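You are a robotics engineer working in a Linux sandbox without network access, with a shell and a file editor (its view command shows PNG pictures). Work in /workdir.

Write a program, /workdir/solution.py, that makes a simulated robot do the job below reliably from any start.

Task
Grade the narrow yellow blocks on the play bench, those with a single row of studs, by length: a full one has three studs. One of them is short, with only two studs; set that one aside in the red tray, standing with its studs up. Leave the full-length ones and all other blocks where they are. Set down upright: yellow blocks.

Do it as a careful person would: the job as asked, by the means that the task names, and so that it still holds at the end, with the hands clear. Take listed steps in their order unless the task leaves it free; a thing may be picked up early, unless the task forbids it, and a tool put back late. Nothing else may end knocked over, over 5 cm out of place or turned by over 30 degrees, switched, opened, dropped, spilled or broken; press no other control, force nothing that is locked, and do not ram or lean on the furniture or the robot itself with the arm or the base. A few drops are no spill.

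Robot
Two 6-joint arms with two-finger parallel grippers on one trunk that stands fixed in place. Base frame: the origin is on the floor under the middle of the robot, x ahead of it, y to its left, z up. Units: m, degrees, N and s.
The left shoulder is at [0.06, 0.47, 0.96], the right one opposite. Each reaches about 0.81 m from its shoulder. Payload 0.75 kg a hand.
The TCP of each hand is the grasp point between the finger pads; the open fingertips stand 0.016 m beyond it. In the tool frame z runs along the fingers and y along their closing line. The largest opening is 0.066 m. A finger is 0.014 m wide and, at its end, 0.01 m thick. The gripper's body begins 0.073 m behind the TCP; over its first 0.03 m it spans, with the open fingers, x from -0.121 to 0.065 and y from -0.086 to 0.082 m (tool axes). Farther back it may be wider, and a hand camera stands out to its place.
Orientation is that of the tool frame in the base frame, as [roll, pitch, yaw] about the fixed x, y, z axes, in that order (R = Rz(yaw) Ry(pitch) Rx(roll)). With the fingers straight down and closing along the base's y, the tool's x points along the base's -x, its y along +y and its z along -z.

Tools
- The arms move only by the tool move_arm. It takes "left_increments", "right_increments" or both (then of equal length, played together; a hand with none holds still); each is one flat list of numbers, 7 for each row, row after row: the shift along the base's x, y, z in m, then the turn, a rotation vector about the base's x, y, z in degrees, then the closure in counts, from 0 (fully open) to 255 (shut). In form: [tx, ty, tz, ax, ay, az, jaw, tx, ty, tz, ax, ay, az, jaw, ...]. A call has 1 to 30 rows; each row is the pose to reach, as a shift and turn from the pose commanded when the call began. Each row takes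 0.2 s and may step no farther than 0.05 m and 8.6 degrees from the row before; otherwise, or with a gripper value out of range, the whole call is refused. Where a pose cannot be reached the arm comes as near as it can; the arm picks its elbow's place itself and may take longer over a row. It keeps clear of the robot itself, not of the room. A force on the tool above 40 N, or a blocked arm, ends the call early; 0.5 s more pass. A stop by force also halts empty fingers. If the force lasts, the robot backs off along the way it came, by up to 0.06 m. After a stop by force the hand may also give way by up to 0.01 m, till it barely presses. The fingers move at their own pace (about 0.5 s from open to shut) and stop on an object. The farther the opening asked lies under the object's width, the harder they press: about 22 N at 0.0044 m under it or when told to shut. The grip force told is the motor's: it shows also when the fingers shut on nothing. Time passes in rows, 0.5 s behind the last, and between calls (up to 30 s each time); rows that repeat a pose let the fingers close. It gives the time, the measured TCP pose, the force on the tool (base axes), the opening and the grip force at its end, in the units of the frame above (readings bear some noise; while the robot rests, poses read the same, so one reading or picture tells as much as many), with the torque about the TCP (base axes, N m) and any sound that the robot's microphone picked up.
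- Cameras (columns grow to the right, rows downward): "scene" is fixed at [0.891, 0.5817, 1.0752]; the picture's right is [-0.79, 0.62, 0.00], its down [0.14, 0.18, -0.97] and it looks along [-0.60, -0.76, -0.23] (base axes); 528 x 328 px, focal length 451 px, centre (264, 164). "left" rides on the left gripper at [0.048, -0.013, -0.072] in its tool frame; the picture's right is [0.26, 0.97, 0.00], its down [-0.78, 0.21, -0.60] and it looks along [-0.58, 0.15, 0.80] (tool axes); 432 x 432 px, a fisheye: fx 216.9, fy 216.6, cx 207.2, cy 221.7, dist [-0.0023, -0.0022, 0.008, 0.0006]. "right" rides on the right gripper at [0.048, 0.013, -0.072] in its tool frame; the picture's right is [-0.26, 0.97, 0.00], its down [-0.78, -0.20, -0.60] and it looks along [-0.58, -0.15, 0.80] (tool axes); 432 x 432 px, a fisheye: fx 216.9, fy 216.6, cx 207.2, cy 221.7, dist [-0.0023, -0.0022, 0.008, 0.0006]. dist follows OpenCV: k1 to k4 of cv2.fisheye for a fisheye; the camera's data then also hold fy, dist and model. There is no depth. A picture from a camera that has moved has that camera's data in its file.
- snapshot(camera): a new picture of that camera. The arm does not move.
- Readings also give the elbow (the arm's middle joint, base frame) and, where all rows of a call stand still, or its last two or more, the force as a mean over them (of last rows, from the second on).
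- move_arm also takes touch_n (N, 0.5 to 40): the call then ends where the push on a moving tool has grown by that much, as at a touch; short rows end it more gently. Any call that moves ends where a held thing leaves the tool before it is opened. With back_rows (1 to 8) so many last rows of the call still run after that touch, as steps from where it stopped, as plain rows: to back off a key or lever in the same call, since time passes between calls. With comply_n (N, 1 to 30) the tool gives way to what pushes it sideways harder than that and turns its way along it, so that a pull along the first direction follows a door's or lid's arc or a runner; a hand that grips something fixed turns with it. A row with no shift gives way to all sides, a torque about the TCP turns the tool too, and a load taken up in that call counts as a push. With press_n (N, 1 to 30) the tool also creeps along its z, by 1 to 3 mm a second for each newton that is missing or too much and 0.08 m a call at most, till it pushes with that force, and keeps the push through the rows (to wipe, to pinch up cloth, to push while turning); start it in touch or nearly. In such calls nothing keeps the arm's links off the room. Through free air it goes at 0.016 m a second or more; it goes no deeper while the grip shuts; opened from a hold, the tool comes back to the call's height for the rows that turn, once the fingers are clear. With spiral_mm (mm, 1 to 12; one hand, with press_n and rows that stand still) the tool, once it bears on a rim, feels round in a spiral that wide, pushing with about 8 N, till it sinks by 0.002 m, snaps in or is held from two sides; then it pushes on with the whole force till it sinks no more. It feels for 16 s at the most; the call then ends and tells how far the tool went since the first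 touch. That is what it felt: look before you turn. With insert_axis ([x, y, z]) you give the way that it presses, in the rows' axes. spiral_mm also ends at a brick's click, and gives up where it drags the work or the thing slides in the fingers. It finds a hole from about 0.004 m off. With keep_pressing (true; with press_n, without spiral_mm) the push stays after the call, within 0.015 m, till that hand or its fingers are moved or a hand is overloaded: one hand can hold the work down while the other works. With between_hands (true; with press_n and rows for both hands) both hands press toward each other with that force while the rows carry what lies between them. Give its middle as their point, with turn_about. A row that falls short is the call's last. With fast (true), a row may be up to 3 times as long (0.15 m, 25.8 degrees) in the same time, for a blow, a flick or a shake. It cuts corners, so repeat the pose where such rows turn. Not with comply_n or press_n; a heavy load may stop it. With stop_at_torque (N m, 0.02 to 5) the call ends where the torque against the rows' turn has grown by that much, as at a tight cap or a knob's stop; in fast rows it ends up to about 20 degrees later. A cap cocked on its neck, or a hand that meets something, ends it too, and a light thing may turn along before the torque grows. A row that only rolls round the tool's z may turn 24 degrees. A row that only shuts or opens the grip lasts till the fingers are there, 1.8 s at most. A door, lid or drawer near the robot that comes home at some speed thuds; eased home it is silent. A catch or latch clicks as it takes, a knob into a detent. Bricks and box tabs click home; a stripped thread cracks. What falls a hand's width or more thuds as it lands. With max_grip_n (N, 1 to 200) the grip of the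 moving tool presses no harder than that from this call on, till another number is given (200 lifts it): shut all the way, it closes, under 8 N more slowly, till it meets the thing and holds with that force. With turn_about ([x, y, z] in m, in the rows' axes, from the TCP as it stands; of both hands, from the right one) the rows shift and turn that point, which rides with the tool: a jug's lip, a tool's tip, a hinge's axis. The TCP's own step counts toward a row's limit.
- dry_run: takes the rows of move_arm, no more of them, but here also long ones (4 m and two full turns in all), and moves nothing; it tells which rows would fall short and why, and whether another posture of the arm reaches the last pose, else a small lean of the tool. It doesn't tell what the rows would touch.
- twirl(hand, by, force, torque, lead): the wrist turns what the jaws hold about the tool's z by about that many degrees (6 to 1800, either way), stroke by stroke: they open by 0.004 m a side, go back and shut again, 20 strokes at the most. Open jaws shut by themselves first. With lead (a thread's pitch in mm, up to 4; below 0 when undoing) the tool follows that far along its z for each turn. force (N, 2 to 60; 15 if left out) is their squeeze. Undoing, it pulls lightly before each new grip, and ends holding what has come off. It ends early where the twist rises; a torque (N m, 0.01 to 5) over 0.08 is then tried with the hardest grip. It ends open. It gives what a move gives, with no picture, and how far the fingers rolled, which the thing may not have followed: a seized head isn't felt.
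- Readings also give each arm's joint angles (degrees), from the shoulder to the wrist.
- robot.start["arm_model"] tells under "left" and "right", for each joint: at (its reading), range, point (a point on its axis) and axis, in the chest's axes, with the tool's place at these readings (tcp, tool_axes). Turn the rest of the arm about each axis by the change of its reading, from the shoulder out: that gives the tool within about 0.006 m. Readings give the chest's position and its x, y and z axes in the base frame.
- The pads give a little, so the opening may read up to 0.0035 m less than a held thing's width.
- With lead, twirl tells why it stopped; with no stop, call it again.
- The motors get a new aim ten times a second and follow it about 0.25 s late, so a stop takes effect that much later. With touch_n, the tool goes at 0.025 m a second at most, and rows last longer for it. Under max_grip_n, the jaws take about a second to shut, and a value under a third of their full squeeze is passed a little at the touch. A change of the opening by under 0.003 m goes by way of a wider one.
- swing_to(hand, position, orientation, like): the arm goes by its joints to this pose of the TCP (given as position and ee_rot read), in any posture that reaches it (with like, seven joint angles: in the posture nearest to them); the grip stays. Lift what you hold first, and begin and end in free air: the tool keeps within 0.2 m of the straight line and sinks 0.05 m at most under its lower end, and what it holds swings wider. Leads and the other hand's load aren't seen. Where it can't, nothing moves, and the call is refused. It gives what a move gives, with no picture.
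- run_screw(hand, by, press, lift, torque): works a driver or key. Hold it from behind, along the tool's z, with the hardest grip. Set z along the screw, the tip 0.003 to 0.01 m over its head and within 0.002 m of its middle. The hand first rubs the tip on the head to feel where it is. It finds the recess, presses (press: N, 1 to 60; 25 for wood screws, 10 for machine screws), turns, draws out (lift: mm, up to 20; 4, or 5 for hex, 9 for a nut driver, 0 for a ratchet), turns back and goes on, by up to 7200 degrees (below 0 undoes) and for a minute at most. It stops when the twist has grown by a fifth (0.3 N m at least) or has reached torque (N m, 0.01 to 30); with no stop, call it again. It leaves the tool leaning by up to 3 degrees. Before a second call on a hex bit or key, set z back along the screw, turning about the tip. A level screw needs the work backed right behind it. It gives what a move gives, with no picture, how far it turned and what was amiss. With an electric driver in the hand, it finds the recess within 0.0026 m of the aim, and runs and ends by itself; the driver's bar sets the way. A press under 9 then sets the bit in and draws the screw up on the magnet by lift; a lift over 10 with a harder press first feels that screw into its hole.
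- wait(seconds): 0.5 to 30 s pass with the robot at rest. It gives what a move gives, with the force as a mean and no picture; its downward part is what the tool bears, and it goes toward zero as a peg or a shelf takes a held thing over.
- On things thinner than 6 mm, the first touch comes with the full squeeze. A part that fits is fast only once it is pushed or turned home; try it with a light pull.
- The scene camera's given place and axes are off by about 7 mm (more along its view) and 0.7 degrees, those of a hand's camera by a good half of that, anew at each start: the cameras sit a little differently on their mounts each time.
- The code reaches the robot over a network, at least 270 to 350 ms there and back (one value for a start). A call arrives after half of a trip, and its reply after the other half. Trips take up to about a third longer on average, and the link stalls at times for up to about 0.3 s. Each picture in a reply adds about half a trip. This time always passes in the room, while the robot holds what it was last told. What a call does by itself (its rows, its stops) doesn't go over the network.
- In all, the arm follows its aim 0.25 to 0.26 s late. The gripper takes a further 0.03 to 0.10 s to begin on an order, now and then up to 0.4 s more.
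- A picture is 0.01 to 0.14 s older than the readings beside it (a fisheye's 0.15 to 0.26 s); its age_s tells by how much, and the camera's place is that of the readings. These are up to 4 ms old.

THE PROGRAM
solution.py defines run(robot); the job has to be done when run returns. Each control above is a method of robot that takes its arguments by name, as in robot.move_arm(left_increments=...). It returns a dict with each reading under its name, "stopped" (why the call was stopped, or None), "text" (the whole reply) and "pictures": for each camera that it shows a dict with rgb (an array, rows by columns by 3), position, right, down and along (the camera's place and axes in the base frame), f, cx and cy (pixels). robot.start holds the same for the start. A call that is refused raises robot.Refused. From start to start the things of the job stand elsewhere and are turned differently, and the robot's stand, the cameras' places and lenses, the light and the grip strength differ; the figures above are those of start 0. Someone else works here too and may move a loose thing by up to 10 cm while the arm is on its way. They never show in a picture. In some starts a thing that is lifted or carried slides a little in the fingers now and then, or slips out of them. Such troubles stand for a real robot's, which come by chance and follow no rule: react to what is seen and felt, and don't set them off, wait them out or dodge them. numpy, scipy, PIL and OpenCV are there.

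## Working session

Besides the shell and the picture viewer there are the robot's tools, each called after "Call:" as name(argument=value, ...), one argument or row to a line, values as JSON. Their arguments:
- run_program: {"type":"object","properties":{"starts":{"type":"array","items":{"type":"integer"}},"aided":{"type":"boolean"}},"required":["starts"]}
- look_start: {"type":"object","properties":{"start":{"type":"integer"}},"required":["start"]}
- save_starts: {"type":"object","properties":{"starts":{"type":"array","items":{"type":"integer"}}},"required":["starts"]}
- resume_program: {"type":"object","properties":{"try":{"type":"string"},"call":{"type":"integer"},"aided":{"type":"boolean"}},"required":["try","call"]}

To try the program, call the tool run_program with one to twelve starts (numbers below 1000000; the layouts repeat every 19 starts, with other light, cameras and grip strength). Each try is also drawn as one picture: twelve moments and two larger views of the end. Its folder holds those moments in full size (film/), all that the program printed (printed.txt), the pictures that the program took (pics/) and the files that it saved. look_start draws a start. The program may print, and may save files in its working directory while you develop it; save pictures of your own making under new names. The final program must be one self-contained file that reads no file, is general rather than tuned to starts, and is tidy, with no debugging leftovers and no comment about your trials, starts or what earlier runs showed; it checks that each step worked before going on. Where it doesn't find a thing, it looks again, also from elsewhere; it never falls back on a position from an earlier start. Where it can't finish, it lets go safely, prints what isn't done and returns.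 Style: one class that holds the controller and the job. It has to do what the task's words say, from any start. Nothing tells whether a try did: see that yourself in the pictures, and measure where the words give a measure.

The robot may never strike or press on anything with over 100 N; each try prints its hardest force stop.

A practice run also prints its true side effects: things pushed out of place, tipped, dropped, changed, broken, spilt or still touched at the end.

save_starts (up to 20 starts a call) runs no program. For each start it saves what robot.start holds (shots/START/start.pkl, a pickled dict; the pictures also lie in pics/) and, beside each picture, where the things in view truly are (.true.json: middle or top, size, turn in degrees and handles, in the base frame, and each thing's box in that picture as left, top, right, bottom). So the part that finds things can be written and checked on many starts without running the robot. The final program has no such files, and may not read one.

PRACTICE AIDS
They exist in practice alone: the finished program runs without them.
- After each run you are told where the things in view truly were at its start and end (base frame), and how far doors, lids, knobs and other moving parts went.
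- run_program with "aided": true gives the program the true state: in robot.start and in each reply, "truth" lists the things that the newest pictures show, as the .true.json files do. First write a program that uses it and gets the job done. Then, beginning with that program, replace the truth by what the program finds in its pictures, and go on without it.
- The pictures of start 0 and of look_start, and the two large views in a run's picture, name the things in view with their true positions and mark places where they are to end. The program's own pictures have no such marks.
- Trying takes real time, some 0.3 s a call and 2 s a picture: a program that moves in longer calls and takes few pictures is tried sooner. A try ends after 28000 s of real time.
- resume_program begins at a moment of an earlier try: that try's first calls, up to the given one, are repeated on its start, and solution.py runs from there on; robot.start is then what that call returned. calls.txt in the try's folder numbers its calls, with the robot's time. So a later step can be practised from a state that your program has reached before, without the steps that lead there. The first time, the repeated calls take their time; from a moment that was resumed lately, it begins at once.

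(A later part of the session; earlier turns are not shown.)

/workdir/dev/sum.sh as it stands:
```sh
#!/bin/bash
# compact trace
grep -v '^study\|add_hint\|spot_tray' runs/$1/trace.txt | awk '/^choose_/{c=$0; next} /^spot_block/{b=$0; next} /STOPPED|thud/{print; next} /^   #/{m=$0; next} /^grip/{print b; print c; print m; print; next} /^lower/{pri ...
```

Call:
run_program(
  starts=[1017,1018,1019,1020,1021,1022,1023,1024,1025,1037,1056,1026],
  aided=true,
)

```text
start 1017: the program ran to its end; ended at 124 s after 44 calls; force stops 0; side effects: none; picture: runs/019_start1017/film.png
truly, at the start (base frame, m): two-stud block middle [0.453, -0.063, 0.789], turned 84.0 degrees; tray red top [0.377, 0.106, 0.764], turned 73.0 degrees; sorting tray middle [0.377, 0.106, 0.785], turned 73.0 degrees; three-stud block middle [0.455, -0.29, 0.789], turned -90.0 degrees; eight-stud block middle [0.635, -0.157, 0.789], turned -102.0 degrees; sorting tray middle [0.655, 0.19, 0.785], turned -91.0 degrees; square block middle [0.641, -0.024, 0.789], turned -42.0 degrees; square block middle [0.627, -0.291, 0.789], turned -53.0 degrees; three-stud block middle [0.426, -0.46, 0.776], turned -90.0 degrees
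truly, at the end (base frame, m): two-stud block middle [0.368, 0.098, 0.793], turned 73.0 degrees; tray red top [0.377, 0.106, 0.764], turned 72.0 degrees; three-stud block middle [0.426, -0.46, 0.776], turned -90.0 degrees; three-stud block middle [0.455, -0.29, 0.789], turned -90.0 degrees; square block middle [0.632, -0.516, 0.789], turned -42.0 degrees
Done: the short yellow block stands upright in the red tray.
calls 44 looks 6 clock 123.8 picks ['True'] lowers ['True'] stops 0

start 1018: the program ran to its end; ended at 178 s after 70 calls; force stops 0; side effects: none; picture: runs/019_start1018/film.png
truly, at the start (base frame, m): two-stud block middle [0.524, -0.016, 0.789], turned 11.0 degrees; tray red top [0.435, 0.122, 0.764], turned -92.0 degrees; sorting tray middle [0.435, 0.122, 0.785], turned -92.0 degrees; three-stud block middle [0.505, -0.24, 0.789], turned -90.0 degrees
truly, at the end (base frame, m): two-stud block middle [0.429, 0.099, 0.793], turned 60.0 degrees; tray red top [0.435, 0.122, 0.764], turned -92.0 degrees; three-stud block middle [0.476, -0.41, 0.776], turned -90.0 degrees; three-stud block middle [0.505, -0.24, 0.789], turned -90.0 degrees
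truly, parts that move: left bench drawer slides from 0 (shut) to 360 (open) mm: 0 at the start, 0 to 0 on the way, 0 at the end; middle bench drawer slides from 0 (shut) to 360 (open) mm: 0 at the start, 0 to 0 on the way, 0 at the end
Done: the short yellow block stands upright in the red tray.
calls 70 looks 9 clock 178.2 picks ['True', 'True'] lowers ['True'] stops 0

start 1019: the program ran to its end; ended at 132 s after 45 calls; force stops 0; side effects: none; picture: runs/019_start1019/film.png
truly, at the start (base frame, m): two-stud block middle [0.348, -0.051, 0.789], turned 66.0 degrees; tray red top [0.419, 0.195, 0.764], turned 28.0 degrees; three-stud block middle [0.455, -0.24, 0.789], turned -90.0 degrees; sorting tray middle [0.419, 0.195, 0.785], turned 28.0 degrees; sorting tray middle [0.655, 0.24, 0.785], turned -91.0 degrees; eight-stud block middle [0.635, -0.107, 0.789], turned -102.0 degrees; square block middle [0.641, 0.026, 0.789], turned -42.0 degrees; square block middle [0.627, -0.241, 0.789], turned -53.0 degrees; three-stud block middle [0.426, -0.41, 0.776], turned -90.0 degrees
truly, at the end (base frame, m): two-stud block middle [0.42, 0.191, 0.793], turned 30.0 degrees; tray red top [0.419, 0.195, 0.764], turned 28.0 degrees; three-stud block middle [0.426, -0.41, 0.776], turned -90.0 degrees; three-stud block middle [0.455, -0.24, 0.789], turned -90.0 degrees; sorting tray middle [0.419, 0.195, 0.785], turned 28.0 degrees
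Done: the short yellow block stands upright in the red tray.
calls 45 looks 7 clock 131.9 picks ['True'] lowers ['True'] stops 0

start 1020: the program ran to its end; ended at 130 s after 41 calls; force stops 0; side effects: none; picture: runs/019_start1020/film.png
truly, at the start (base frame, m): two-stud block middle [0.363, -0.105, 0.789], turned 120.0 degrees; tray red top [0.429, 0.135, 0.764], turned -63.0 degrees; sorting tray middle [0.429, 0.135, 0.785], turned -63.0 degrees; three-stud block middle [0.455, -0.34, 0.789], turned -90.0 degrees; eight-stud block middle [0.635, -0.207, 0.789], turned -102.0 degrees; square block middle [0.641, -0.074, 0.789], turned -42.0 degrees; square block middle [0.627, -0.341, 0.789], turned -53.0 degrees
truly, at the end (base frame, m): two-stud block middle [0.429, 0.139, 0.793], turned 122.0 degrees; tray red top [0.429, 0.135, 0.764], turned -63.0 degrees; three-stud block middle [0.426, -0.51, 0.776], turned -90.0 degrees; three-stud block middle [0.455, -0.34, 0.789], turned -90.0 degrees
Done: the short yellow block stands upright in the red tray.
calls 41 looks 6 clock 130.2 picks ['True'] lowers ['True'] stops 0

start 1021: the program ran to its end; ended at 212 s after 82 calls; force stops 0; side effects: none; picture: runs/019_start1021/film.png
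truly, at the start (base frame, m): two-stud block middle [0.449, -0.109, 0.789], turned -110.0 degrees; tray red top [0.433, 0.128, 0.764], turned 166.0 degrees; sorting tray middle [0.433, 0.128, 0.785], turned 166.0 degrees; three-stud block middle [0.505, -0.34, 0.789], turned -90.0 degrees; eight-stud block middle [0.685, -0.207, 0.789], turned -102.0 degrees; square block middle [0.691, -0.074, 0.789], turned -42.0 degrees
truly, at the end (base frame, m): two-stud block middle [0.437, 0.13, 0.793], turned -91.0 degrees; tray red top [0.433, 0.128, 0.764], turned 166.0 degrees; three-stud block middle [0.476, -0.51, 0.776], turned -90.0 degrees; three-stud block middle [0.505, -0.34, 0.789], turned -90.0 degrees
truly, parts that move: left bench drawer slides from 0 (shut) to 360 (open) mm: 0 at the start, 0 to 0 on the way, 0 at the end; middle bench drawer slides from 0 (shut) to 360 (open) mm: 0 at the start, 0 to 0 on the way, 0 at the end
Done: the short yellow block stands upright in the red tray.
calls 82 looks 11 clock 212.1 picks ['True', 'True'] lowers ['True', 'True'] stops 0

start 1022: the program ran to its end; ended at 202 s after 57 calls; force stops 0; side effects: none; picture: runs/019_start1022/film.png
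truly, at the start (base frame, m): two-stud block middle [0.435, -0.141, 0.789], turned -10.0 degrees; tray red top [0.373, 0.024, 0.764], turned -42.0 degrees; three-stud block middle [0.405, -0.34, 0.789], turned -90.0 degrees; sorting tray middle [0.373, 0.024, 0.785], turned -42.0 degrees; eight-stud block middle [0.585, -0.207, 0.789], turned -102.0 degrees; square block middle [0.577, -0.341, 0.789], turned -53.0 degrees; square block middle [0.591, -0.074, 0.789], turned -42.0 degrees; three-stud block middle [0.376, -0.51, 0.776], turned -90.0 degrees; two-stud block middle [0.593, -0.445, 0.776], turned -92.0 degrees; three-stud block middle [0.7, -0.212, 0.789], turned -127.0 degrees; two-stud block middle [0.697, -0.315, 0.789], turned -90.0 degrees
truly, at the end (base frame, m): two-stud block middle [0.375, 0.021, 0.793], turned 17.0 degrees; tray red top [0.373, 0.025, 0.764], turned -42.0 degrees; three-stud block middle [0.376, -0.51, 0.776], turned -90.0 degrees; three-stud block middle [0.405, -0.34, 0.789], turned -90.0 degrees; square block middle [0.577, -0.341, 0.789], turned -53.0 degrees; square block middle [0.582, -0.566, 0.789], turned -42.0 degrees; two-stud block middle [0.593, -0.445, 0.776], turned -92.0 degrees
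Done: the short yellow block stands upright in the red tray.
calls 57 looks 13 clock 201.6 picks ['True'] lowers ['True'] stops 0

start 1023: the program ran to its end; ended at 883 s after 269 calls; force stops 0; side effects: none; picture: runs/019_start1023/film.png
truly, at the start (base frame, m): two-stud block middle [0.432, -0.108, 0.789], turned -62.0 degrees; tray red top [0.386, 0.146, 0.764], turned 142.0 degrees; sorting tray middle [0.386, 0.146, 0.785], turned 142.0 degrees; three-stud block middle [0.455, -0.29, 0.789], turned -90.0 degrees; eight-stud block middle [0.635, -0.157, 0.789], turned -102.0 degrees; three-stud block middle [0.426, -0.46, 0.776], turned -90.0 degrees; square block middle [0.627, -0.291, 0.789], turned -53.0 degrees; square block middle [0.641, -0.024, 0.789], turned -42.0 degrees; sorting tray middle [0.655, 0.19, 0.785], turned -91.0 degrees
truly, at the end (base frame, m): two-stud block middle [0.395, 0.165, 0.793], turned -45.0 degrees; tray red top [0.387, 0.153, 0.764], turned 140.0 degrees; three-stud block middle [0.426, -0.46, 0.776], turned -90.0 degrees; three-stud block middle [0.455, -0.29, 0.789], turned -90.0 degrees; sorting tray middle [0.387, 0.153, 0.785], turned 140.0 degrees
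truly, parts that move: left bench drawer slides from 0 (shut) to 360 (open) mm: 0 at the start, 0 to 0 on the way, 0 at the end
Done: the short yellow block stands upright in the red tray.
calls 269 looks 64 clock 883.1 picks ['True', 'True', 'True', 'True', 'True'] lowers ['False', 'False', 'False', 'False', 'False', 'True', 'True', 'True', 'True'] stops 0

start 1024: the program ran to its end; ended at 206 s after 78 calls; force stops 0; side effects: none; picture: runs/019_start1024/film.png
truly, at the start (base frame, m): two-stud block middle [0.49, -0.088, 0.789], turned 66.0 degrees; tray red top [0.4, 0.162, 0.764], turned 56.0 degrees; three-stud block middle [0.455, -0.29, 0.789], turned -90.0 degrees; sorting tray middle [0.4, 0.162, 0.785], turned 56.0 degrees; eight-stud block middle [0.635, -0.157, 0.789], turned -102.0 degrees; square block middle [0.627, -0.291, 0.789], turned -53.0 degrees; square block middle [0.641, -0.024, 0.789], turned -42.0 degrees; three-stud block middle [0.426, -0.46, 0.776], turned -90.0 degrees; two-stud block middle [0.643, -0.395, 0.776], turned -92.0 degrees; sorting tray middle [0.655, 0.19, 0.785], turned -91.0 degrees; three-stud block middle [0.75, -0.162, 0.789], turned -127.0 degrees; two-stud block middle [0.747, -0.264, 0.789], turned -90.0 degrees; square block middle [0.749, -0.032, 0.789], turned -70.0 degrees
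truly, at the end (base frame, m): two-stud block middle [0.403, 0.167, 0.793], turned 96.0 degrees; tray red top [0.4, 0.162, 0.764], turned 56.0 degrees; three-stud block middle [0.426, -0.46, 0.776], turned -90.0 degrees; three-stud block middle [0.455, -0.29, 0.789], turned -90.0 degrees; sorting tray middle [0.4, 0.162, 0.785], turned 56.0 degrees; square block middle [0.632, -0.516, 0.789], turned -42.0 degrees
Done: the short yellow block stands upright in the red tray.
calls 78 looks 11 clock 205.6 picks ['True', 'True'] lowers ['True', 'True'] stops 0

start 1025: the program ran to its end; ended at 123 s after 42 calls; force stops 0; side effects: none; picture: runs/019_start1025/film.png
truly, at the start (base frame, m): two-stud block middle [0.462, -0.18, 0.789], turned -66.0 degrees; tray red top [0.391, -0.001, 0.764], turned -26.0 degrees; sorting tray middle [0.391, -0.001, 0.785], turned -26.0 degrees; three-stud block middle [0.405, -0.34, 0.789], turned -90.0 degrees; square block middle [0.577, -0.341, 0.789], turned -53.0 degrees; eight-stud block middle [0.585, -0.207, 0.789], turned -102.0 degrees; square block middle [0.591, -0.074, 0.789], turned -42.0 degrees; sorting tray middle [0.605, 0.14, 0.785], turned -91.0 degrees; three-stud block middle [0.376, -0.51, 0.776], turned -90.0 degrees; two-stud block middle [0.593, -0.445, 0.776], turned -92.0 degrees; two-stud block middle [0.697, -0.315, 0.789], turned -90.0 degrees; three-stud block middle [0.7, -0.212, 0.789], turned -127.0 degrees; square block middle [0.699, -0.082, 0.789], turned -70.0 degrees; three-stud block middle [0.699, -0.425, 0.776], turned -118.0 degrees; square block middle [0.582, -0.566, 0.789], turned -42.0 degrees
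truly, at the end (base frame, m): two-stud block middle [0.391, -0.001, 0.793], turned -63.0 degrees; tray red top [0.391, -0.001, 0.764], turned -26.0 degrees; three-stud block middle [0.376, -0.51, 0.776], turned -90.0 degrees; three-stud block middle [0.405, -0.34, 0.789], turned -90.0 degrees; square block middle [0.577, -0.341, 0.789], turned -53.0 degrees; square block middle [0.582, -0.566, 0.789], turned -42.0 degrees; two-stud block middle [0.593, -0.445, 0.776], turned -92.0 degrees
Done: the short yellow block stands upright in the red tray.
calls 42 looks 6 clock 122.9 picks ['True'] lowers ['True'] stops 0

start 1037: the program ran to its end; ended at 200 s after 74 calls; force stops 0; side effects: none; picture: runs/019_start1037/film.png
truly, at the start (base frame, m): two-stud block middle [0.524, -0.016, 0.789], turned 11.0 degrees; tray red top [0.435, 0.122, 0.764], turned -92.0 degrees; sorting tray middle [0.435, 0.122, 0.785], turned -92.0 degrees; three-stud block middle [0.505, -0.24, 0.789], turned -90.0 degrees
truly, at the end (base frame, m): two-stud block middle [0.426, 0.096, 0.793], turned 89.0 degrees; tray red top [0.435, 0.122, 0.764], turned -92.0 degrees; three-stud block middle [0.476, -0.41, 0.776], turned -90.0 degrees; three-stud block middle [0.505, -0.24, 0.789], turned -90.0 degrees
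truly, parts that move: middle bench drawer slides from 0 (shut) to 360 (open) mm: 0 at the start, 0 to 0 on the way, 0 at the end; left bench drawer slides from 0 (shut) to 360 (open) mm: 0 at the start, 0 to 0 on the way, 0 at the end
Done: the short yellow block stands upright in the red tray.
calls 74 looks 10 clock 199.3 picks ['True', 'True'] lowers ['True'] stops 0

start 1056: the program ran to its end; ended at 178 s after 73 calls; force stops 0; side effects: none; picture: runs/019_start1056/film.png
truly, at the start (base frame, m): two-stud block middle [0.524, -0.016, 0.789], turned 11.0 degrees; tray red top [0.435, 0.122, 0.764], turned -92.0 degrees; three-stud block middle [0.505, -0.24, 0.789], turned -90.0 degrees; sorting tray middle [0.435, 0.122, 0.785], turned -92.0 degrees; three-stud block middle [0.476, -0.41, 0.776], turned -90.0 degrees; eight-stud block middle [0.685, -0.107, 0.789], turned -102.0 degrees; square block middle [0.677, -0.241, 0.789], turned -53.0 degrees; square block middle [0.691, 0.026, 0.789], turned -42.0 degrees
truly, at the end (base frame, m): two-stud block middle [0.431, 0.096, 0.793], turned 88.0 degrees; tray red top [0.438, 0.126, 0.764], turned -92.0 degrees; three-stud block middle [0.476, -0.41, 0.776], turned -90.0 degrees; three-stud block middle [0.505, -0.24, 0.789], turned -90.0 degrees
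truly, parts that move: left bench drawer slides from 0 (shut) to 360 (open) mm: 0 at the start, 0 to 0 on the way, 0 at the end; middle bench drawer slides from 0 (shut) to 360 (open) mm: 0 at the start, 0 to 0 on the way, 0 at the end
Done: the short yellow block stands upright in the red tray.
calls 73 looks 9 clock 177.4 picks ['True', 'True'] lowers ['True'] stops 0

start 1026: the program ran to its end; ended at 713 s after 230 calls; force stops 0; side effects: none; picture: runs/019_start1026/film.png
truly, at the start (base frame, m): two-stud block middle [0.53, -0.188, 0.789], turned -113.0 degrees; tray red top [0.562, 0.138, 0.764], turned 165.0 degrees; sorting tray middle [0.562, 0.138, 0.785], turned 165.0 degrees; three-stud block middle [0.605, -0.34, 0.789], turned -90.0 degrees
truly, at the end (base frame, m): two-stud block middle [0.568, 0.151, 0.793], turned 78.0 degrees; tray red top [0.562, 0.138, 0.764], turned 165.0 degrees; three-stud block middle [0.576, -0.51, 0.776], turned -90.0 degrees; three-stud block middle [0.605, -0.34, 0.789], turned -90.0 degrees
truly, parts that move: left bench drawer slides from 0 (shut) to 360 (open) mm: 0 at the start, 0 to 0 on the way, 0 at the end; middle bench drawer slides from 0 (shut) to 360 (open) mm: 0 at the start, 0 to 0 on the way, 0 at the end
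Done: the short yellow block stands upright in the red tray.
calls 230 looks 37 clock 712.3 picks ['True', 'True', 'True', 'True', 'True', 'True'] lowers ['True', 'True', 'True', 'False', 'True'] stops 2
```

```bash
cd /workdir; echo == 1026; dev/sum.sh 019_start1026; echo == 1023; grep -v '^study\|add_hint\|   #' runs/019_start1023/trace.txt | cut -c1-140 | head -70
```

```text
== 1026
spot_block upright [529 -189 760] yaw 68 c7 o0.98 f1.00 b1.00 s62 lean[0.5 1.1] ERR[-1 -1] 1 tilt 0 (2.7s)
search == True (3.9s)
spot_block upright [531 -187 758] yaw 68 c23 o0.98 f1.00 b1.00 s96 lean[0.7 0.1] ERR[1 1] 1 tilt 0 (3.3s)
choose_grasp hand=right needs=block cost=6.8[0 0 27] [531 -187 785] tilt 23 roll 0 yaw 68 gap 18 (2.2s)
   #17 mv r rows 4 t=66.3 [530 -187 784] cmd [0 0 0] F [-0.5 -0.4 5.0] w 0.0321  
grip == True 
choose_stand hand=right rest=upright needs=None cost=8.4 [500 -10 785] tilt 24 roll 2 yaw 1 gap 25 
   #34 mv r rows 1 t=100.6 [500 -12 786] cmd [0 0 7] F [-7.3 -10.3 6.7] w 0.0321  
lower == True 
spot_block upright [498 -9 759] yaw 180 c10 o0.97 f1.00 b1.00 s57 lean[1.2 0.7] ERR[-0 2] -0 tilt 0 (2.6s)
search == True (4.1s)
spot_block upright [496 -17 764] yaw 178 c31 o0.97 f0.99 b1.00 s94 lean[-1.3 2.0] ERR[-2 -6] -2 tilt 0 (2.6s)
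choose_grasp hand=left needs=block cost=3.5[0 0 27] [496 -17 791] tilt 32 roll -2 yaw -4 gap 23 (2.2s)
   #58 mv l rows 4 t=164.5 [492 -14 786] cmd [0 0 0] F [-9.9 14.7 4.1] w 0.0328  
grip == True 
   #59 mv l rows 8 t=167.4 [496 -20 887] cmd [4 -4 130] F [11.5 -16.0 2.3] w 0.0000 STOPPED stopped in row 8 (left hand): the held thing left the tool; the commanded pose
spot_block on its side [523 -20 767] yaw 140 c17 o0.96 f0.99 b1.00 s55 lean[-2.5 0.0] ERR[2 -11] -2 tilt 90 (2.2s)
search == True (3.6s)
spot_block on its side [524 -0 764] yaw 141 c21 o0.97 f0.99 b1.00 s61 lean[3.0 -0.3] ERR[3 9] -1 tilt 90 (1.8s)
search == True (2.9s)
spot_block upright [523 7 768] yaw 141 c85 o0.93 f0.97 b0.96 s62 lean[8.7 -3.0] ERR[2 16] -1 tilt 90 (2.5s)
search == True (3.8s)
spot_block on its side [519 -15 762] yaw 140 c17 o0.98 f1.00 b0.91 s98 lean[0.3 2.1] ERR[-2 -6] -2 tilt 90 (2.1s)
choose_grasp hand=left needs=block cost=146.7[16 6 29] [506 -5 785] tilt 22 roll 0 yaw -40 gap 8 (7.0s)
   #97 mv l rows 4 t=333.9 [507 -5 783] cmd [0 0 0] F [11.4 -11.2 6.2] w 0.0569  
grip == True 
   #98 mv l rows 8 t=336.9 [508 -7 878] cmd [4 -4 126] F [12.0 -13.5 2.3] w 0.0000 STOPPED stopped in row 8 (left hand): the held thing left the tool; the commanded pose 
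spot_block on its side [460 21 761] yaw 161 c15 o0.96 f1.00 b1.00 s65 lean[-0.3 1.0] ERR[-2 -9] -1 tilt 90 (2.0s)
search == True (3.3s)
spot_block on its side [462 30 761] yaw 163 c27 o0.98 f1.00 b0.97 s106 lean[-0.3 1.2] ERR[0 -0] 1 tilt 90 (1.6s)
choose_grasp hand=right needs=block cost=24.2[16 6 29] [446 35 783] tilt 45 roll 6 yaw -11 gap 13 (8.2s)
   #116 mv r rows 4 t=411.6 [446 36 782] cmd [0 0 0] F [-1.3 0.1 3.9] w 0.0566  
grip == True 
choose_stand hand=right rest=on end needs=None cost=10.9 [474 -32 810] tilt -45 roll 0 yaw -165 gap 19 (5.6s)
   #132 mv r rows 1 t=461.7 [475 -33 814] cmd [0 0 7] F [-2.9 -2.0 5.8] w 0.0565  
lower == True 
spot_block on end [479 -27 760] yaw 109 c13 o0.97 f1.00 b1.00 s61 lean[-0.8 0.4] ERR[2 2] 0 tilt 90 (1.5s)
search == True (2.5s)
spot_block on end [477 -27 760] yaw 109 c25 o0.98 f1.00 b1.00 s116 lean[-0.7 0.7] ERR[0 2] 0 tilt 90 (1.5s)
choose_grasp hand=right needs=block cost=6.6[0 0 27] [477 -25 793] tilt 53 roll 0 yaw 109 gap 22 (7.7s)
   #150 mv r rows 4 t=524.8 [477 -25 792] cmd [0 0 0] F [-20.6 -12.7 6.4] w 0.0324  
grip == True 
choose_stand hand=right rest=upright needs=None cost=4.8 [460 10 787] tilt -38 roll 0 yaw 180 gap 15 (6.2s)
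   #164 mv r rows 1 t=571.5 [461 8 799] cmd [0 0 8] F [-11.0 -20.3 5.1] w 0.0324  
lower == True 
spot_block upright [479 10 762] yaw 1 c10 o0.97 f1.00 b1.00 s61 lean[-1.2 -0.7] ERR[2 0] 1 tilt 0 
search == True (1.7s)
spot_block upright [478 5 762] yaw 178 c22 o0.98 f0.99 b1.00 s91 lean[0.3 -0.9] ERR[1 -5] -2 tilt 0 
choose_grasp hand=left needs=block cost=1.0[0 0 27] [478 5 789] tilt 23 roll -0 yaw -2 gap 23 
   #186 mv l rows 4 t=624.7 [476 5 787] cmd [0 0 0] F [4.9 -8.6 5.3] w 0.0323  
grip == True 
spot_block upright [478 5 762] yaw 178 c22 o0.98 f0.99 b1.00 s91 lean[0.3 -0.9] ERR[1 -5] -2 tilt 0 
search == True 
move FAILED to [568 144 821] 
choose_stand hand=left rest=upright needs=tray cost=1.2 [568 144 795] tilt 23 roll 1 yaw -105 gap 18 
   #204 mv l rows 3 t=662.4 [565 144 813] cmd [-1 -0 11] F [17.2 -8.6 -5.7] w 0.0323  
lower == False 
choose_stand hand=left rest=upright needs=tray cost=1.3 [566 148 792] tilt 23 roll 0 yaw -105 gap 16 
   #223 mv l rows 1 t=693.7 [566 148 786] cmd [0 0 9] F [6.4 -3.9 7.7] w 0.0323  
lower == True 
spot_block upright [566 150 765] yaw 77 c16 o0.97 f0.99 b1.00 s60 lean[1.4 1.9] ERR[-2 -1] -1 tilt 0 (1.6s)
search == True (2.7s)
== 1023
spot_tray upright [385 152 771] yaw 140 c81 o0.96 f0.98 b0.87 s92 lean[0.1 0.4] ERR[-1 6] -2 tilt None 
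spot_block none (7.6s)
spot_tray upright [384 145 769] yaw 141 c15 o0.99 f1.00 b0.94 s111 lean[-1.0 -0.8] ERR[-2 -1] -1 tilt None 
spot_block none (4.1s)
spot_block upright [433 -111 760] yaw 122 c11 o0.97 f1.00 b0.99 s59 lean[0.6 1.5] ERR[1 -3] 4 tilt 0 (2.7s)
search == True (3.7s)
choose_grasp hand=right needs=block cost=2.7[0 0 27] [433 -111 787] tilt 30 roll 0 yaw 122 gap 25 (2.4s)
spot_block upright [425 -108 755] yaw 122 c15 o0.97 f1.00 b1.00 s64 lean[1.0 1.0] ERR[-7 -0] 4 tilt 0 (2.5s)
choose_grasp hand=right needs=block cost=2.0[0 0 27] [425 -108 782] tilt 30 roll 0 yaw 122 gap 25 (2.7s)
spot_block upright [428 -107 756] yaw 122 c18 o0.98 f0.99 b1.00 s99 lean[0.3 1.0] ERR[-4 1] 4 tilt 0 (3.0s)
choose_grasp hand=right needs=block cost=2.1[0 0 27] [428 -107 783] tilt 30 roll 0 yaw 122 gap 25 (2.7s)
reach_round == True 
grip == True 
choose_stand hand=right rest=upright needs=tray cost=1.6 [385 131 800] tilt 32 roll 0 yaw 60 gap 18 (1.7s)
spot_tray upright [379 144 770] yaw 145 c69 o0.96 f0.97 b0.33 s120 lean[1.7 0.2] ERR[-7 -2] 3 tilt None 
search == True (15.9s)
choose_stand hand=right rest=upright needs=tray cost=2.2 [370 144 800] tilt 33 roll 0 yaw 60 gap 17 (1.6s)
spot_tray upright [384 149 762] yaw 147 c72 o0.94 f0.96 b0.37 s142 lean[1.1 -1.5] ERR[-2 3] 5 tilt None 
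search == True (4.5s)
choose_stand hand=right rest=upright needs=tray cost=2.8 [401 119 800] tilt 32 roll 1 yaw 45 gap 15 
spot_tray upright [375 150 766] yaw 144 c71 o0.95 f0.97 b0.74 s158 lean[1.8 3.0] ERR[-11 4] 2 tilt None (1.5s)
choose_stand hand=right rest=upright needs=tray cost=7.1 [353 154 797] tilt 34 roll 0 yaw 60 gap 15 (1.5s)
spot_tray upright [384 149 762] yaw 148 c81 o0.93 f0.95 b0.37 s142 lean[0.9 -1.5] ERR[-2 3] 6 tilt None 
search == True (2.6s)
choose_stand hand=right rest=upright needs=None cost=3.9 [420 -10 783] tilt 30 roll 0 yaw 105 gap 25 (1.6s)
choose_stand hand=right rest=upright needs=None cost=3.7 [420 -10 783] tilt 30 roll 0 yaw 105 gap 25 (1.7s)
choose_stand hand=right rest=upright needs=None cost=3.7 [420 -10 783] tilt 30 roll 0 yaw 105 gap 25 (1.6s)
move FAILED to [420 -10 809] 
lower == False 
choose_stand hand=right rest=upright needs=None cost=3.7 [420 -10 783] tilt 30 roll 0 yaw 105 gap 25 (1.7s)
choose_stand hand=right rest=upright needs=None cost=3.7 [420 -10 783] tilt 30 roll 0 yaw 105 gap 25 (1.5s)
choose_stand hand=right rest=upright needs=None cost=3.7 [420 -10 783] tilt 30 roll 0 yaw 105 gap 25 (1.7s)
move FAILED to [420 -10 809] 
lower == False 
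choose_stand hand=right rest=upright needs=None cost=3.7 [420 -10 783] tilt 30 roll 0 yaw 105 gap 25 (1.7s)
choose_stand hand=right rest=upright needs=None cost=3.7 [420 -10 783] tilt 30 roll 0 yaw 105 gap 25 
choose_stand hand=right rest=upright needs=None cost=3.7 [420 -10 783] tilt 30 roll 0 yaw 105 gap 25 
move FAILED to [420 -10 809] 
lower == False 
move FAILED to [428 -107 809] 
lower == False 
spot_block on its side [534 -138 763] yaw 123 c23 o0.96 f0.99 b0.82 s57 lean[0.2 -0.3] ERR[4 3] 3 tilt 90 (2.0s)
search == True (2.8s)
choose_grasp hand=right needs=block cost=15.0[-16 6 29] [525 -125 785] tilt -29 roll -4 yaw 125 gap 22 (13.1s)
spot_tray upright [382 158 766] yaw 145 c34 o0.97 f0.99 b0.59 s98 lean[2.4 -1.4] ERR[-5 4] 5 tilt None 
spot_block on its side [536 -129 760] yaw 121 c29 o0.96 f1.00 b1.00 s78 lean[6.1 -1.2] ERR[6 12] 1 tilt 90 (2.2s)
choose_grasp hand=right needs=block cost=20.3[-16 6 29] [528 -115 783] tilt -21 roll -7 yaw 124 gap 16 (14.0s)
spot_block on its side [533 -136 764] yaw 123 c22 o0.97 f1.00 b0.92 s102 lean[0.1 -0.3] ERR[3 5] 3 tilt 90 (2.3s)
choose_grasp hand=right needs=block cost=19.5[-16 6 29] [524 -122 786] tilt -22 roll -5 yaw 125 gap 17 (14.7s)
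spot_block on its side [532 -136 764] yaw 122 c24 o0.98 f1.00 b0.98 s100 lean[0.9 0.7] ERR[2 5] 2 tilt 90 (2.5s)
choose_grasp hand=right needs=block cost=129.5[16 6 29] [541 -150 786] tilt 0 roll -1 yaw 122 gap -2 (14.8s)
spot_block on its side [531 -138 762] yaw 122 c19 o0.96 f1.00 b0.99 s75 lean[0.0 -0.2] ERR[1 3] 2 tilt 90 (2.0s)
choose_grasp hand=right needs=block cost=59.4[-16 6 29] [522 -124 785] tilt -7 roll -2 yaw 123 gap 24 (9.7s)
spot_block on its side [532 -135 762] yaw 122 c18 o0.97 f1.00 b1.00 s76 lean[0.5 0.6] ERR[2 6] 2 tilt 90 
choose_grasp hand=right needs=block cost=23.4[-16 6 29] [523 -121 784] tilt -7 roll -3 yaw 122 gap 24 (8.6s)
spot_block on its side [531 -137 760] yaw 122 c18 o0.98 f1.00 b0.93 s102 lean[0.1 1.5] ERR[1 4] 2 tilt 90 (1.9s)
choose_grasp hand=right needs=block cost=24.0[-16 6 29] [522 -123 783] tilt -7 roll -2 yaw 122 gap 24 (9.5s)
reach_round == True 
grip == True 
choose_stand hand=right rest=on its side needs=None cost=16.2 [448 -98 783] tilt -7 roll 0 yaw 135 gap 25 (7.1s)
spot_tray upright [380 157 768] yaw 144 c57 o0.95 f0.99 b0.66 s95 lean[-0.9 0.1] ERR[-7 3] 4 tilt None 
choose_stand hand=right rest=on its side needs=None cost=17.0 [448 -98 783] tilt -7 roll 0 yaw 135 gap 25 (9.6s)
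spot_tray upright [379 153 769] yaw 143 c61 o0.95 f0.99 b0.57 s97 lean[-0.7 -0.7] ERR[-8 -1] 3 tilt None 
choose_stand hand=right rest=on its side needs=None cost=17.4 [448 -98 783] tilt -7 roll 0 yaw 135 gap 25 (8.6s)
move FAILED to [448 -98 809] 
lower == False 
choose_stand hand=right rest=on its side needs=None cost=17.4 [428 -58 783] tilt -7 roll 0 yaw 135 gap 25 (9.2s)
spot_tray upright [380 155 766] yaw 143 c35 o0.97 f1.00 b0.54 s106 lean[-1.6 0.5] ERR[-7 1] 3 tilt None 
choose_stand hand=right rest=on its side needs=None cost=17.4 [428 -58 783] tilt -7 roll 0 yaw 135 gap 25 (9.8s)
spot_tray upright [384 157 767] yaw 145 c74 o0.95 f0.98 b0.53 s111 lean[-0.5 -1.9] ERR[-3 3] 5 tilt None 
```

```bash
cd /workdir; grep -v '^study\|add_hint\|spot_tray' runs/019_start1023/trace.txt | cut -c1-200 | awk '/needs=None cost=3.9/{p=1} p{print; n++} n>62{exit}'; echo; grep -B4 "move FAILED" runs/019_start1026/trace.txt runs/017_start14/trace.txt | cut -c25-160
```

```text
choose_stand hand=right rest=upright needs=None cost=3.9 [420 -10 783] tilt 30 roll 0 yaw 105 gap 25 (1.6s)
   #70 mv r rows 11 t=179.4 [438 -76 901] cmd [53 -101 11] F [19.5 15.4 -1.0] w 0.0315  
choose_stand hand=right rest=upright needs=None cost=3.7 [420 -10 783] tilt 30 roll 0 yaw 105 gap 25 (1.7s)
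   #72 mv r rows 11 t=185.5 [420 -13 867] cmd [-18 68 -51] F [-15.5 -17.1 1.0] w 0.0315  
   #73 mv r rows 2 t=186.8 [420 -10 862] cmd [-1 2 -4] F [-18.2 -16.5 -0.2] w 0.0315  
choose_stand hand=right rest=upright needs=None cost=3.7 [420 -10 783] tilt 30 roll 0 yaw 105 gap 25 (1.6s)
   #75 mv r rows 7 t=192.0 [421 -7 822] cmd [-3 -2 -58] F [0.8 -2.2 13.5] w 0.0315  
move FAILED to [420 -10 809] 
lower == False 
   #76 mv r rows 6 t=194.1 [419 -10 863] cmd [5 4 83] F [-2.5 -3.3 -9.0] w 0.0315  
   #77 mv r rows 3 t=195.6 [422 -6 884] cmd [1 3 21] F [-2.5 -2.7 -8.5] w 0.0315  
choose_stand hand=right rest=upright needs=None cost=3.7 [420 -10 783] tilt 30 roll 0 yaw 105 gap 25 (1.7s)
   #78 mv r rows 4 t=199.5 [438 -76 909] cmd [14 -75 15] F [16.6 13.1 -3.1] w 0.0270  
choose_stand hand=right rest=upright needs=None cost=3.7 [420 -10 783] tilt 30 roll 0 yaw 105 gap 25 (1.5s)
   #80 mv r rows 11 t=205.1 [420 -12 866] cmd [-16 68 -58] F [-15.3 -16.4 0.8] w 0.0270  
   #81 mv r rows 2 t=206.4 [420 -9 865] cmd [-1 3 -3] F [-11.1 -10.8 1.7] w 0.0270  
choose_stand hand=right rest=upright needs=None cost=3.7 [420 -10 783] tilt 30 roll 0 yaw 105 gap 25 (1.7s)
   #83 mv r rows 8 t=212.1 [419 -6 832] cmd [-2 -5 -61] F [-13.3 -13.9 21.7] w 0.0270  
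move FAILED to [420 -10 809] 
lower == False 
   #84 mv r rows 5 t=214.0 [417 -12 851] cmd [4 4 73] F [-3.1 -2.3 -8.7] w 0.0270  
   #85 mv r rows 3 t=215.6 [420 -5 885] cmd [2 5 34] F [-2.9 -1.2 -7.9] w 0.0270  
choose_stand hand=right rest=upright needs=None cost=3.7 [420 -10 783] tilt 30 roll 0 yaw 105 gap 25 (1.7s)
   #86 mv r rows 4 t=218.9 [438 -77 908] cmd [16 -76 14] F [14.8 12.0 -4.1] w 0.0270  
choose_stand hand=right rest=upright needs=None cost=3.7 [420 -10 783] tilt 30 roll 0 yaw 105 gap 25 
   #88 mv r rows 11 t=224.6 [421 -12 867] cmd [-17 69 -57] F [-16.6 -16.1 1.3] w 0.0270  
   #89 mv r rows 2 t=225.9 [421 -10 863] cmd [-2 2 -4] F [-17.2 -17.4 -0.7] w 0.0270  
choose_stand hand=right rest=upright needs=None cost=3.7 [420 -10 783] tilt 30 roll 0 yaw 105 gap 25 
   #91 mv r rows 7 t=230.8 [422 -5 832] cmd [-4 -3 -58] F [2.8 -1.4 20.4] w 0.0270  
move FAILED to [420 -10 809] 
lower == False 
   #92 mv r rows 5 t=232.7 [418 -10 853] cmd [4 4 73] F [-2.3 -2.0 -9.5] w 0.0270  
   #93 mv r rows 3 t=234.2 [422 -4 884] cmd [4 4 32] F [0.5 1.7 -7.5] w 0.0270  
   #94 mv r rows 5 t=236.2 [428 -105 883] cmd [3 -105 -12] F [18.0 14.1 -4.4] w 0.0270  
   #95 mv r rows 10 t=239.1 [428 -105 832] cmd [-3 -2 -89] F [1.3 -2.6 24.1] w 0.0270  
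move FAILED to [428 -107 809] 
lower == False 
   #96 mv r rows 4 t=241.0 [427 -109 814] cmd [0 0 0] F [5.4 2.5 4.3] w 0.0657  
   #97 mv r rows 5 t=242.9 [428 -108 868] cmd [6 3 78] F [-2.3 -2.6 -8.7] w 0.0657  
   #98 mv r rows 15 t=246.8 [431 -104 915] cmd [-0 3 38] F [-7.9 -10.7 -7.6] w 0.0657  
spot_block on its side [534 -138 763] yaw 123 c23 o0.96 f0.99 b0.82 s57 lean[0.2 -0.3] ERR[4 3] 3 tilt 90 (2.0s)
search == True (2.8s)
choose_grasp hand=right needs=block cost=15.0[-16 6 29] [525 -125 785] tilt -29 roll -4 yaw 125 gap 22 (13.1s)
   #100 mv r rows 16 t=267.2 [491 -89 867] cmd [61 16 -57] F [-19.2 -24.8 0.1] w 0.0657  
spot_block on its side [536 -129 760] yaw 121 c29 o0.96 f1.00 b1.00 s78 lean[6.1 -1.2] ERR[6 12] 1 tilt 90 (2.2s)
choose_grasp hand=right needs=block cost=20.3[-16 6 29] [528 -115 783] tilt -21 roll -7 yaw 124 gap 16 (14.0s)
   #102 mv r rows 7 t=287.4 [526 -112 839] cmd [35 -29 -34] F [4.5 5.4 5.0] w 0.0657  
spot_block on its side [533 -136 764] yaw 123 c22 o0.97 f1.00 b0.92 s102 lean[0.1 -0.3] ERR[3 5] 3 tilt 90 (2.3s)
choose_grasp hand=right needs=block cost=19.5[-16 6 29] [524 -122 786] tilt -22 roll -5 yaw 125 gap 17 (14.7s)
   #104 mv r rows 3 t=307.8 [523 -125 834] cmd [-1 -10 13] F [4.3 5.8 -2.4] w 0.0657  
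   #105 mv r rows 3 t=309.2 [524 -123 840] cmd [3 7 18] F [-0.4 -0.1 -7.0] w 0.0657  
spot_block on its side [532 -136 764] yaw 122 c24 o0.98 f1.00 b0.98 s100 lean[0.9 0.7] ERR[2 5] 2 tilt 90 (2.5s)
choose_grasp hand=right needs=block cost=129.5[16 6 29] [541 -150 786] tilt 0 roll -1 yaw 122 gap -2 (14.8s)
   #107 mv r rows 4 t=330.2 [526 -122 884] cmd [-2 -2 43] F [3.5 3.1 -6.9] w 0.0657  
   #108 mv r rows 5 t=332.1 [538 -150 886] cmd [13 -30 1] F [13.8 10.7 -4.4] w 0.0657  
spot_block on its side [531 -138 762] yaw 122 c19 o0.96 f1.00 b0.99 s75 lean[0.0 -0.2] ERR[1 3] 2 tilt 90 (2.0s)
choose_grasp hand=right needs=block cost=59.4[-16 6 29] [522 -124 785] tilt -7 roll -2 yaw 123 gap 24 (9.7s)
   #110 mv r rows 3 t=346.7 [513 -118 887] cmd [-27 33 -19] F [5.7 4.7 2.4] w 0.0657  
spot_block on its side [532 -135 762] yaw 122 c18 o0.97 f1.00 b1.00 s76 lean[0.5 0.6] ERR[2 6] 2 tilt 90 
choose_grasp hand=right needs=block cost=23.4[-16 6 29] [523 -121 784] tilt -7 roll -3 yaw 122 gap 24 (8.6s)
   #112 mv r rows 6 t=360.0 [524 -118 846] cmd [13 -2 -44] F [-20.1 -16.2 -0.1] w 0.0657  
   #113 mv r rows 2 t=361.3 [522 -123 838] cmd [-2 -3 -7] F [-23.2 -18.9 -0.8] w 0.0657  
spot_block on its side [531 -137 760] yaw 122 c18 o0.98 f1.00 b0.93 s102 lean[0.1 1.5] ERR[1 4] 2 tilt 90 (1.9s)

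.txt-choose_stand hand=left rest=upright needs=tray cost=1.2 [568 144 795] tilt 23 roll 1 yaw -105 gap 18 
.txt-   #202 mv l rows 7 t=659.6 [565 147 818] cmd [-4 3 -58] F [-26.5 12.6 1.2] w 0.0323  
.txt-   #203 mv l rows 2 t=660.9 [570 144 823] cmd [3 -4 5] F [-20.1 8.7 1.1] w 0.0323  
.txt-   #204 mv l rows 3 t=662.4 [565 144 813] cmd [-1 -0 11] F [17.2 -8.6 -5.7] w 0.0323  
.txt:move FAILED to [568 144 821] 

xt-choose_stand hand=right rest=upright needs=None cost=3.1 [400 -10 786] tilt 0 roll -0 yaw 90 gap 25 (3.1s)
xt-   #135 mv r rows 7 t=450.1 [398 -11 814] cmd [2 -3 -55] F [-4.1 -3.2 3.8] w 0.0321  
xt-   #136 mv r rows 2 t=451.3 [399 -10 809] cmd [1 1 -2] F [-13.4 -17.2 0.8] w 0.0321  
xt-   #137 mv r rows 3 t=452.7 [399 -12 804] cmd [2 2 16] F [19.6 27.3 -3.7] w 0.0321  
xt:move FAILED to [400 -10 812] 
```

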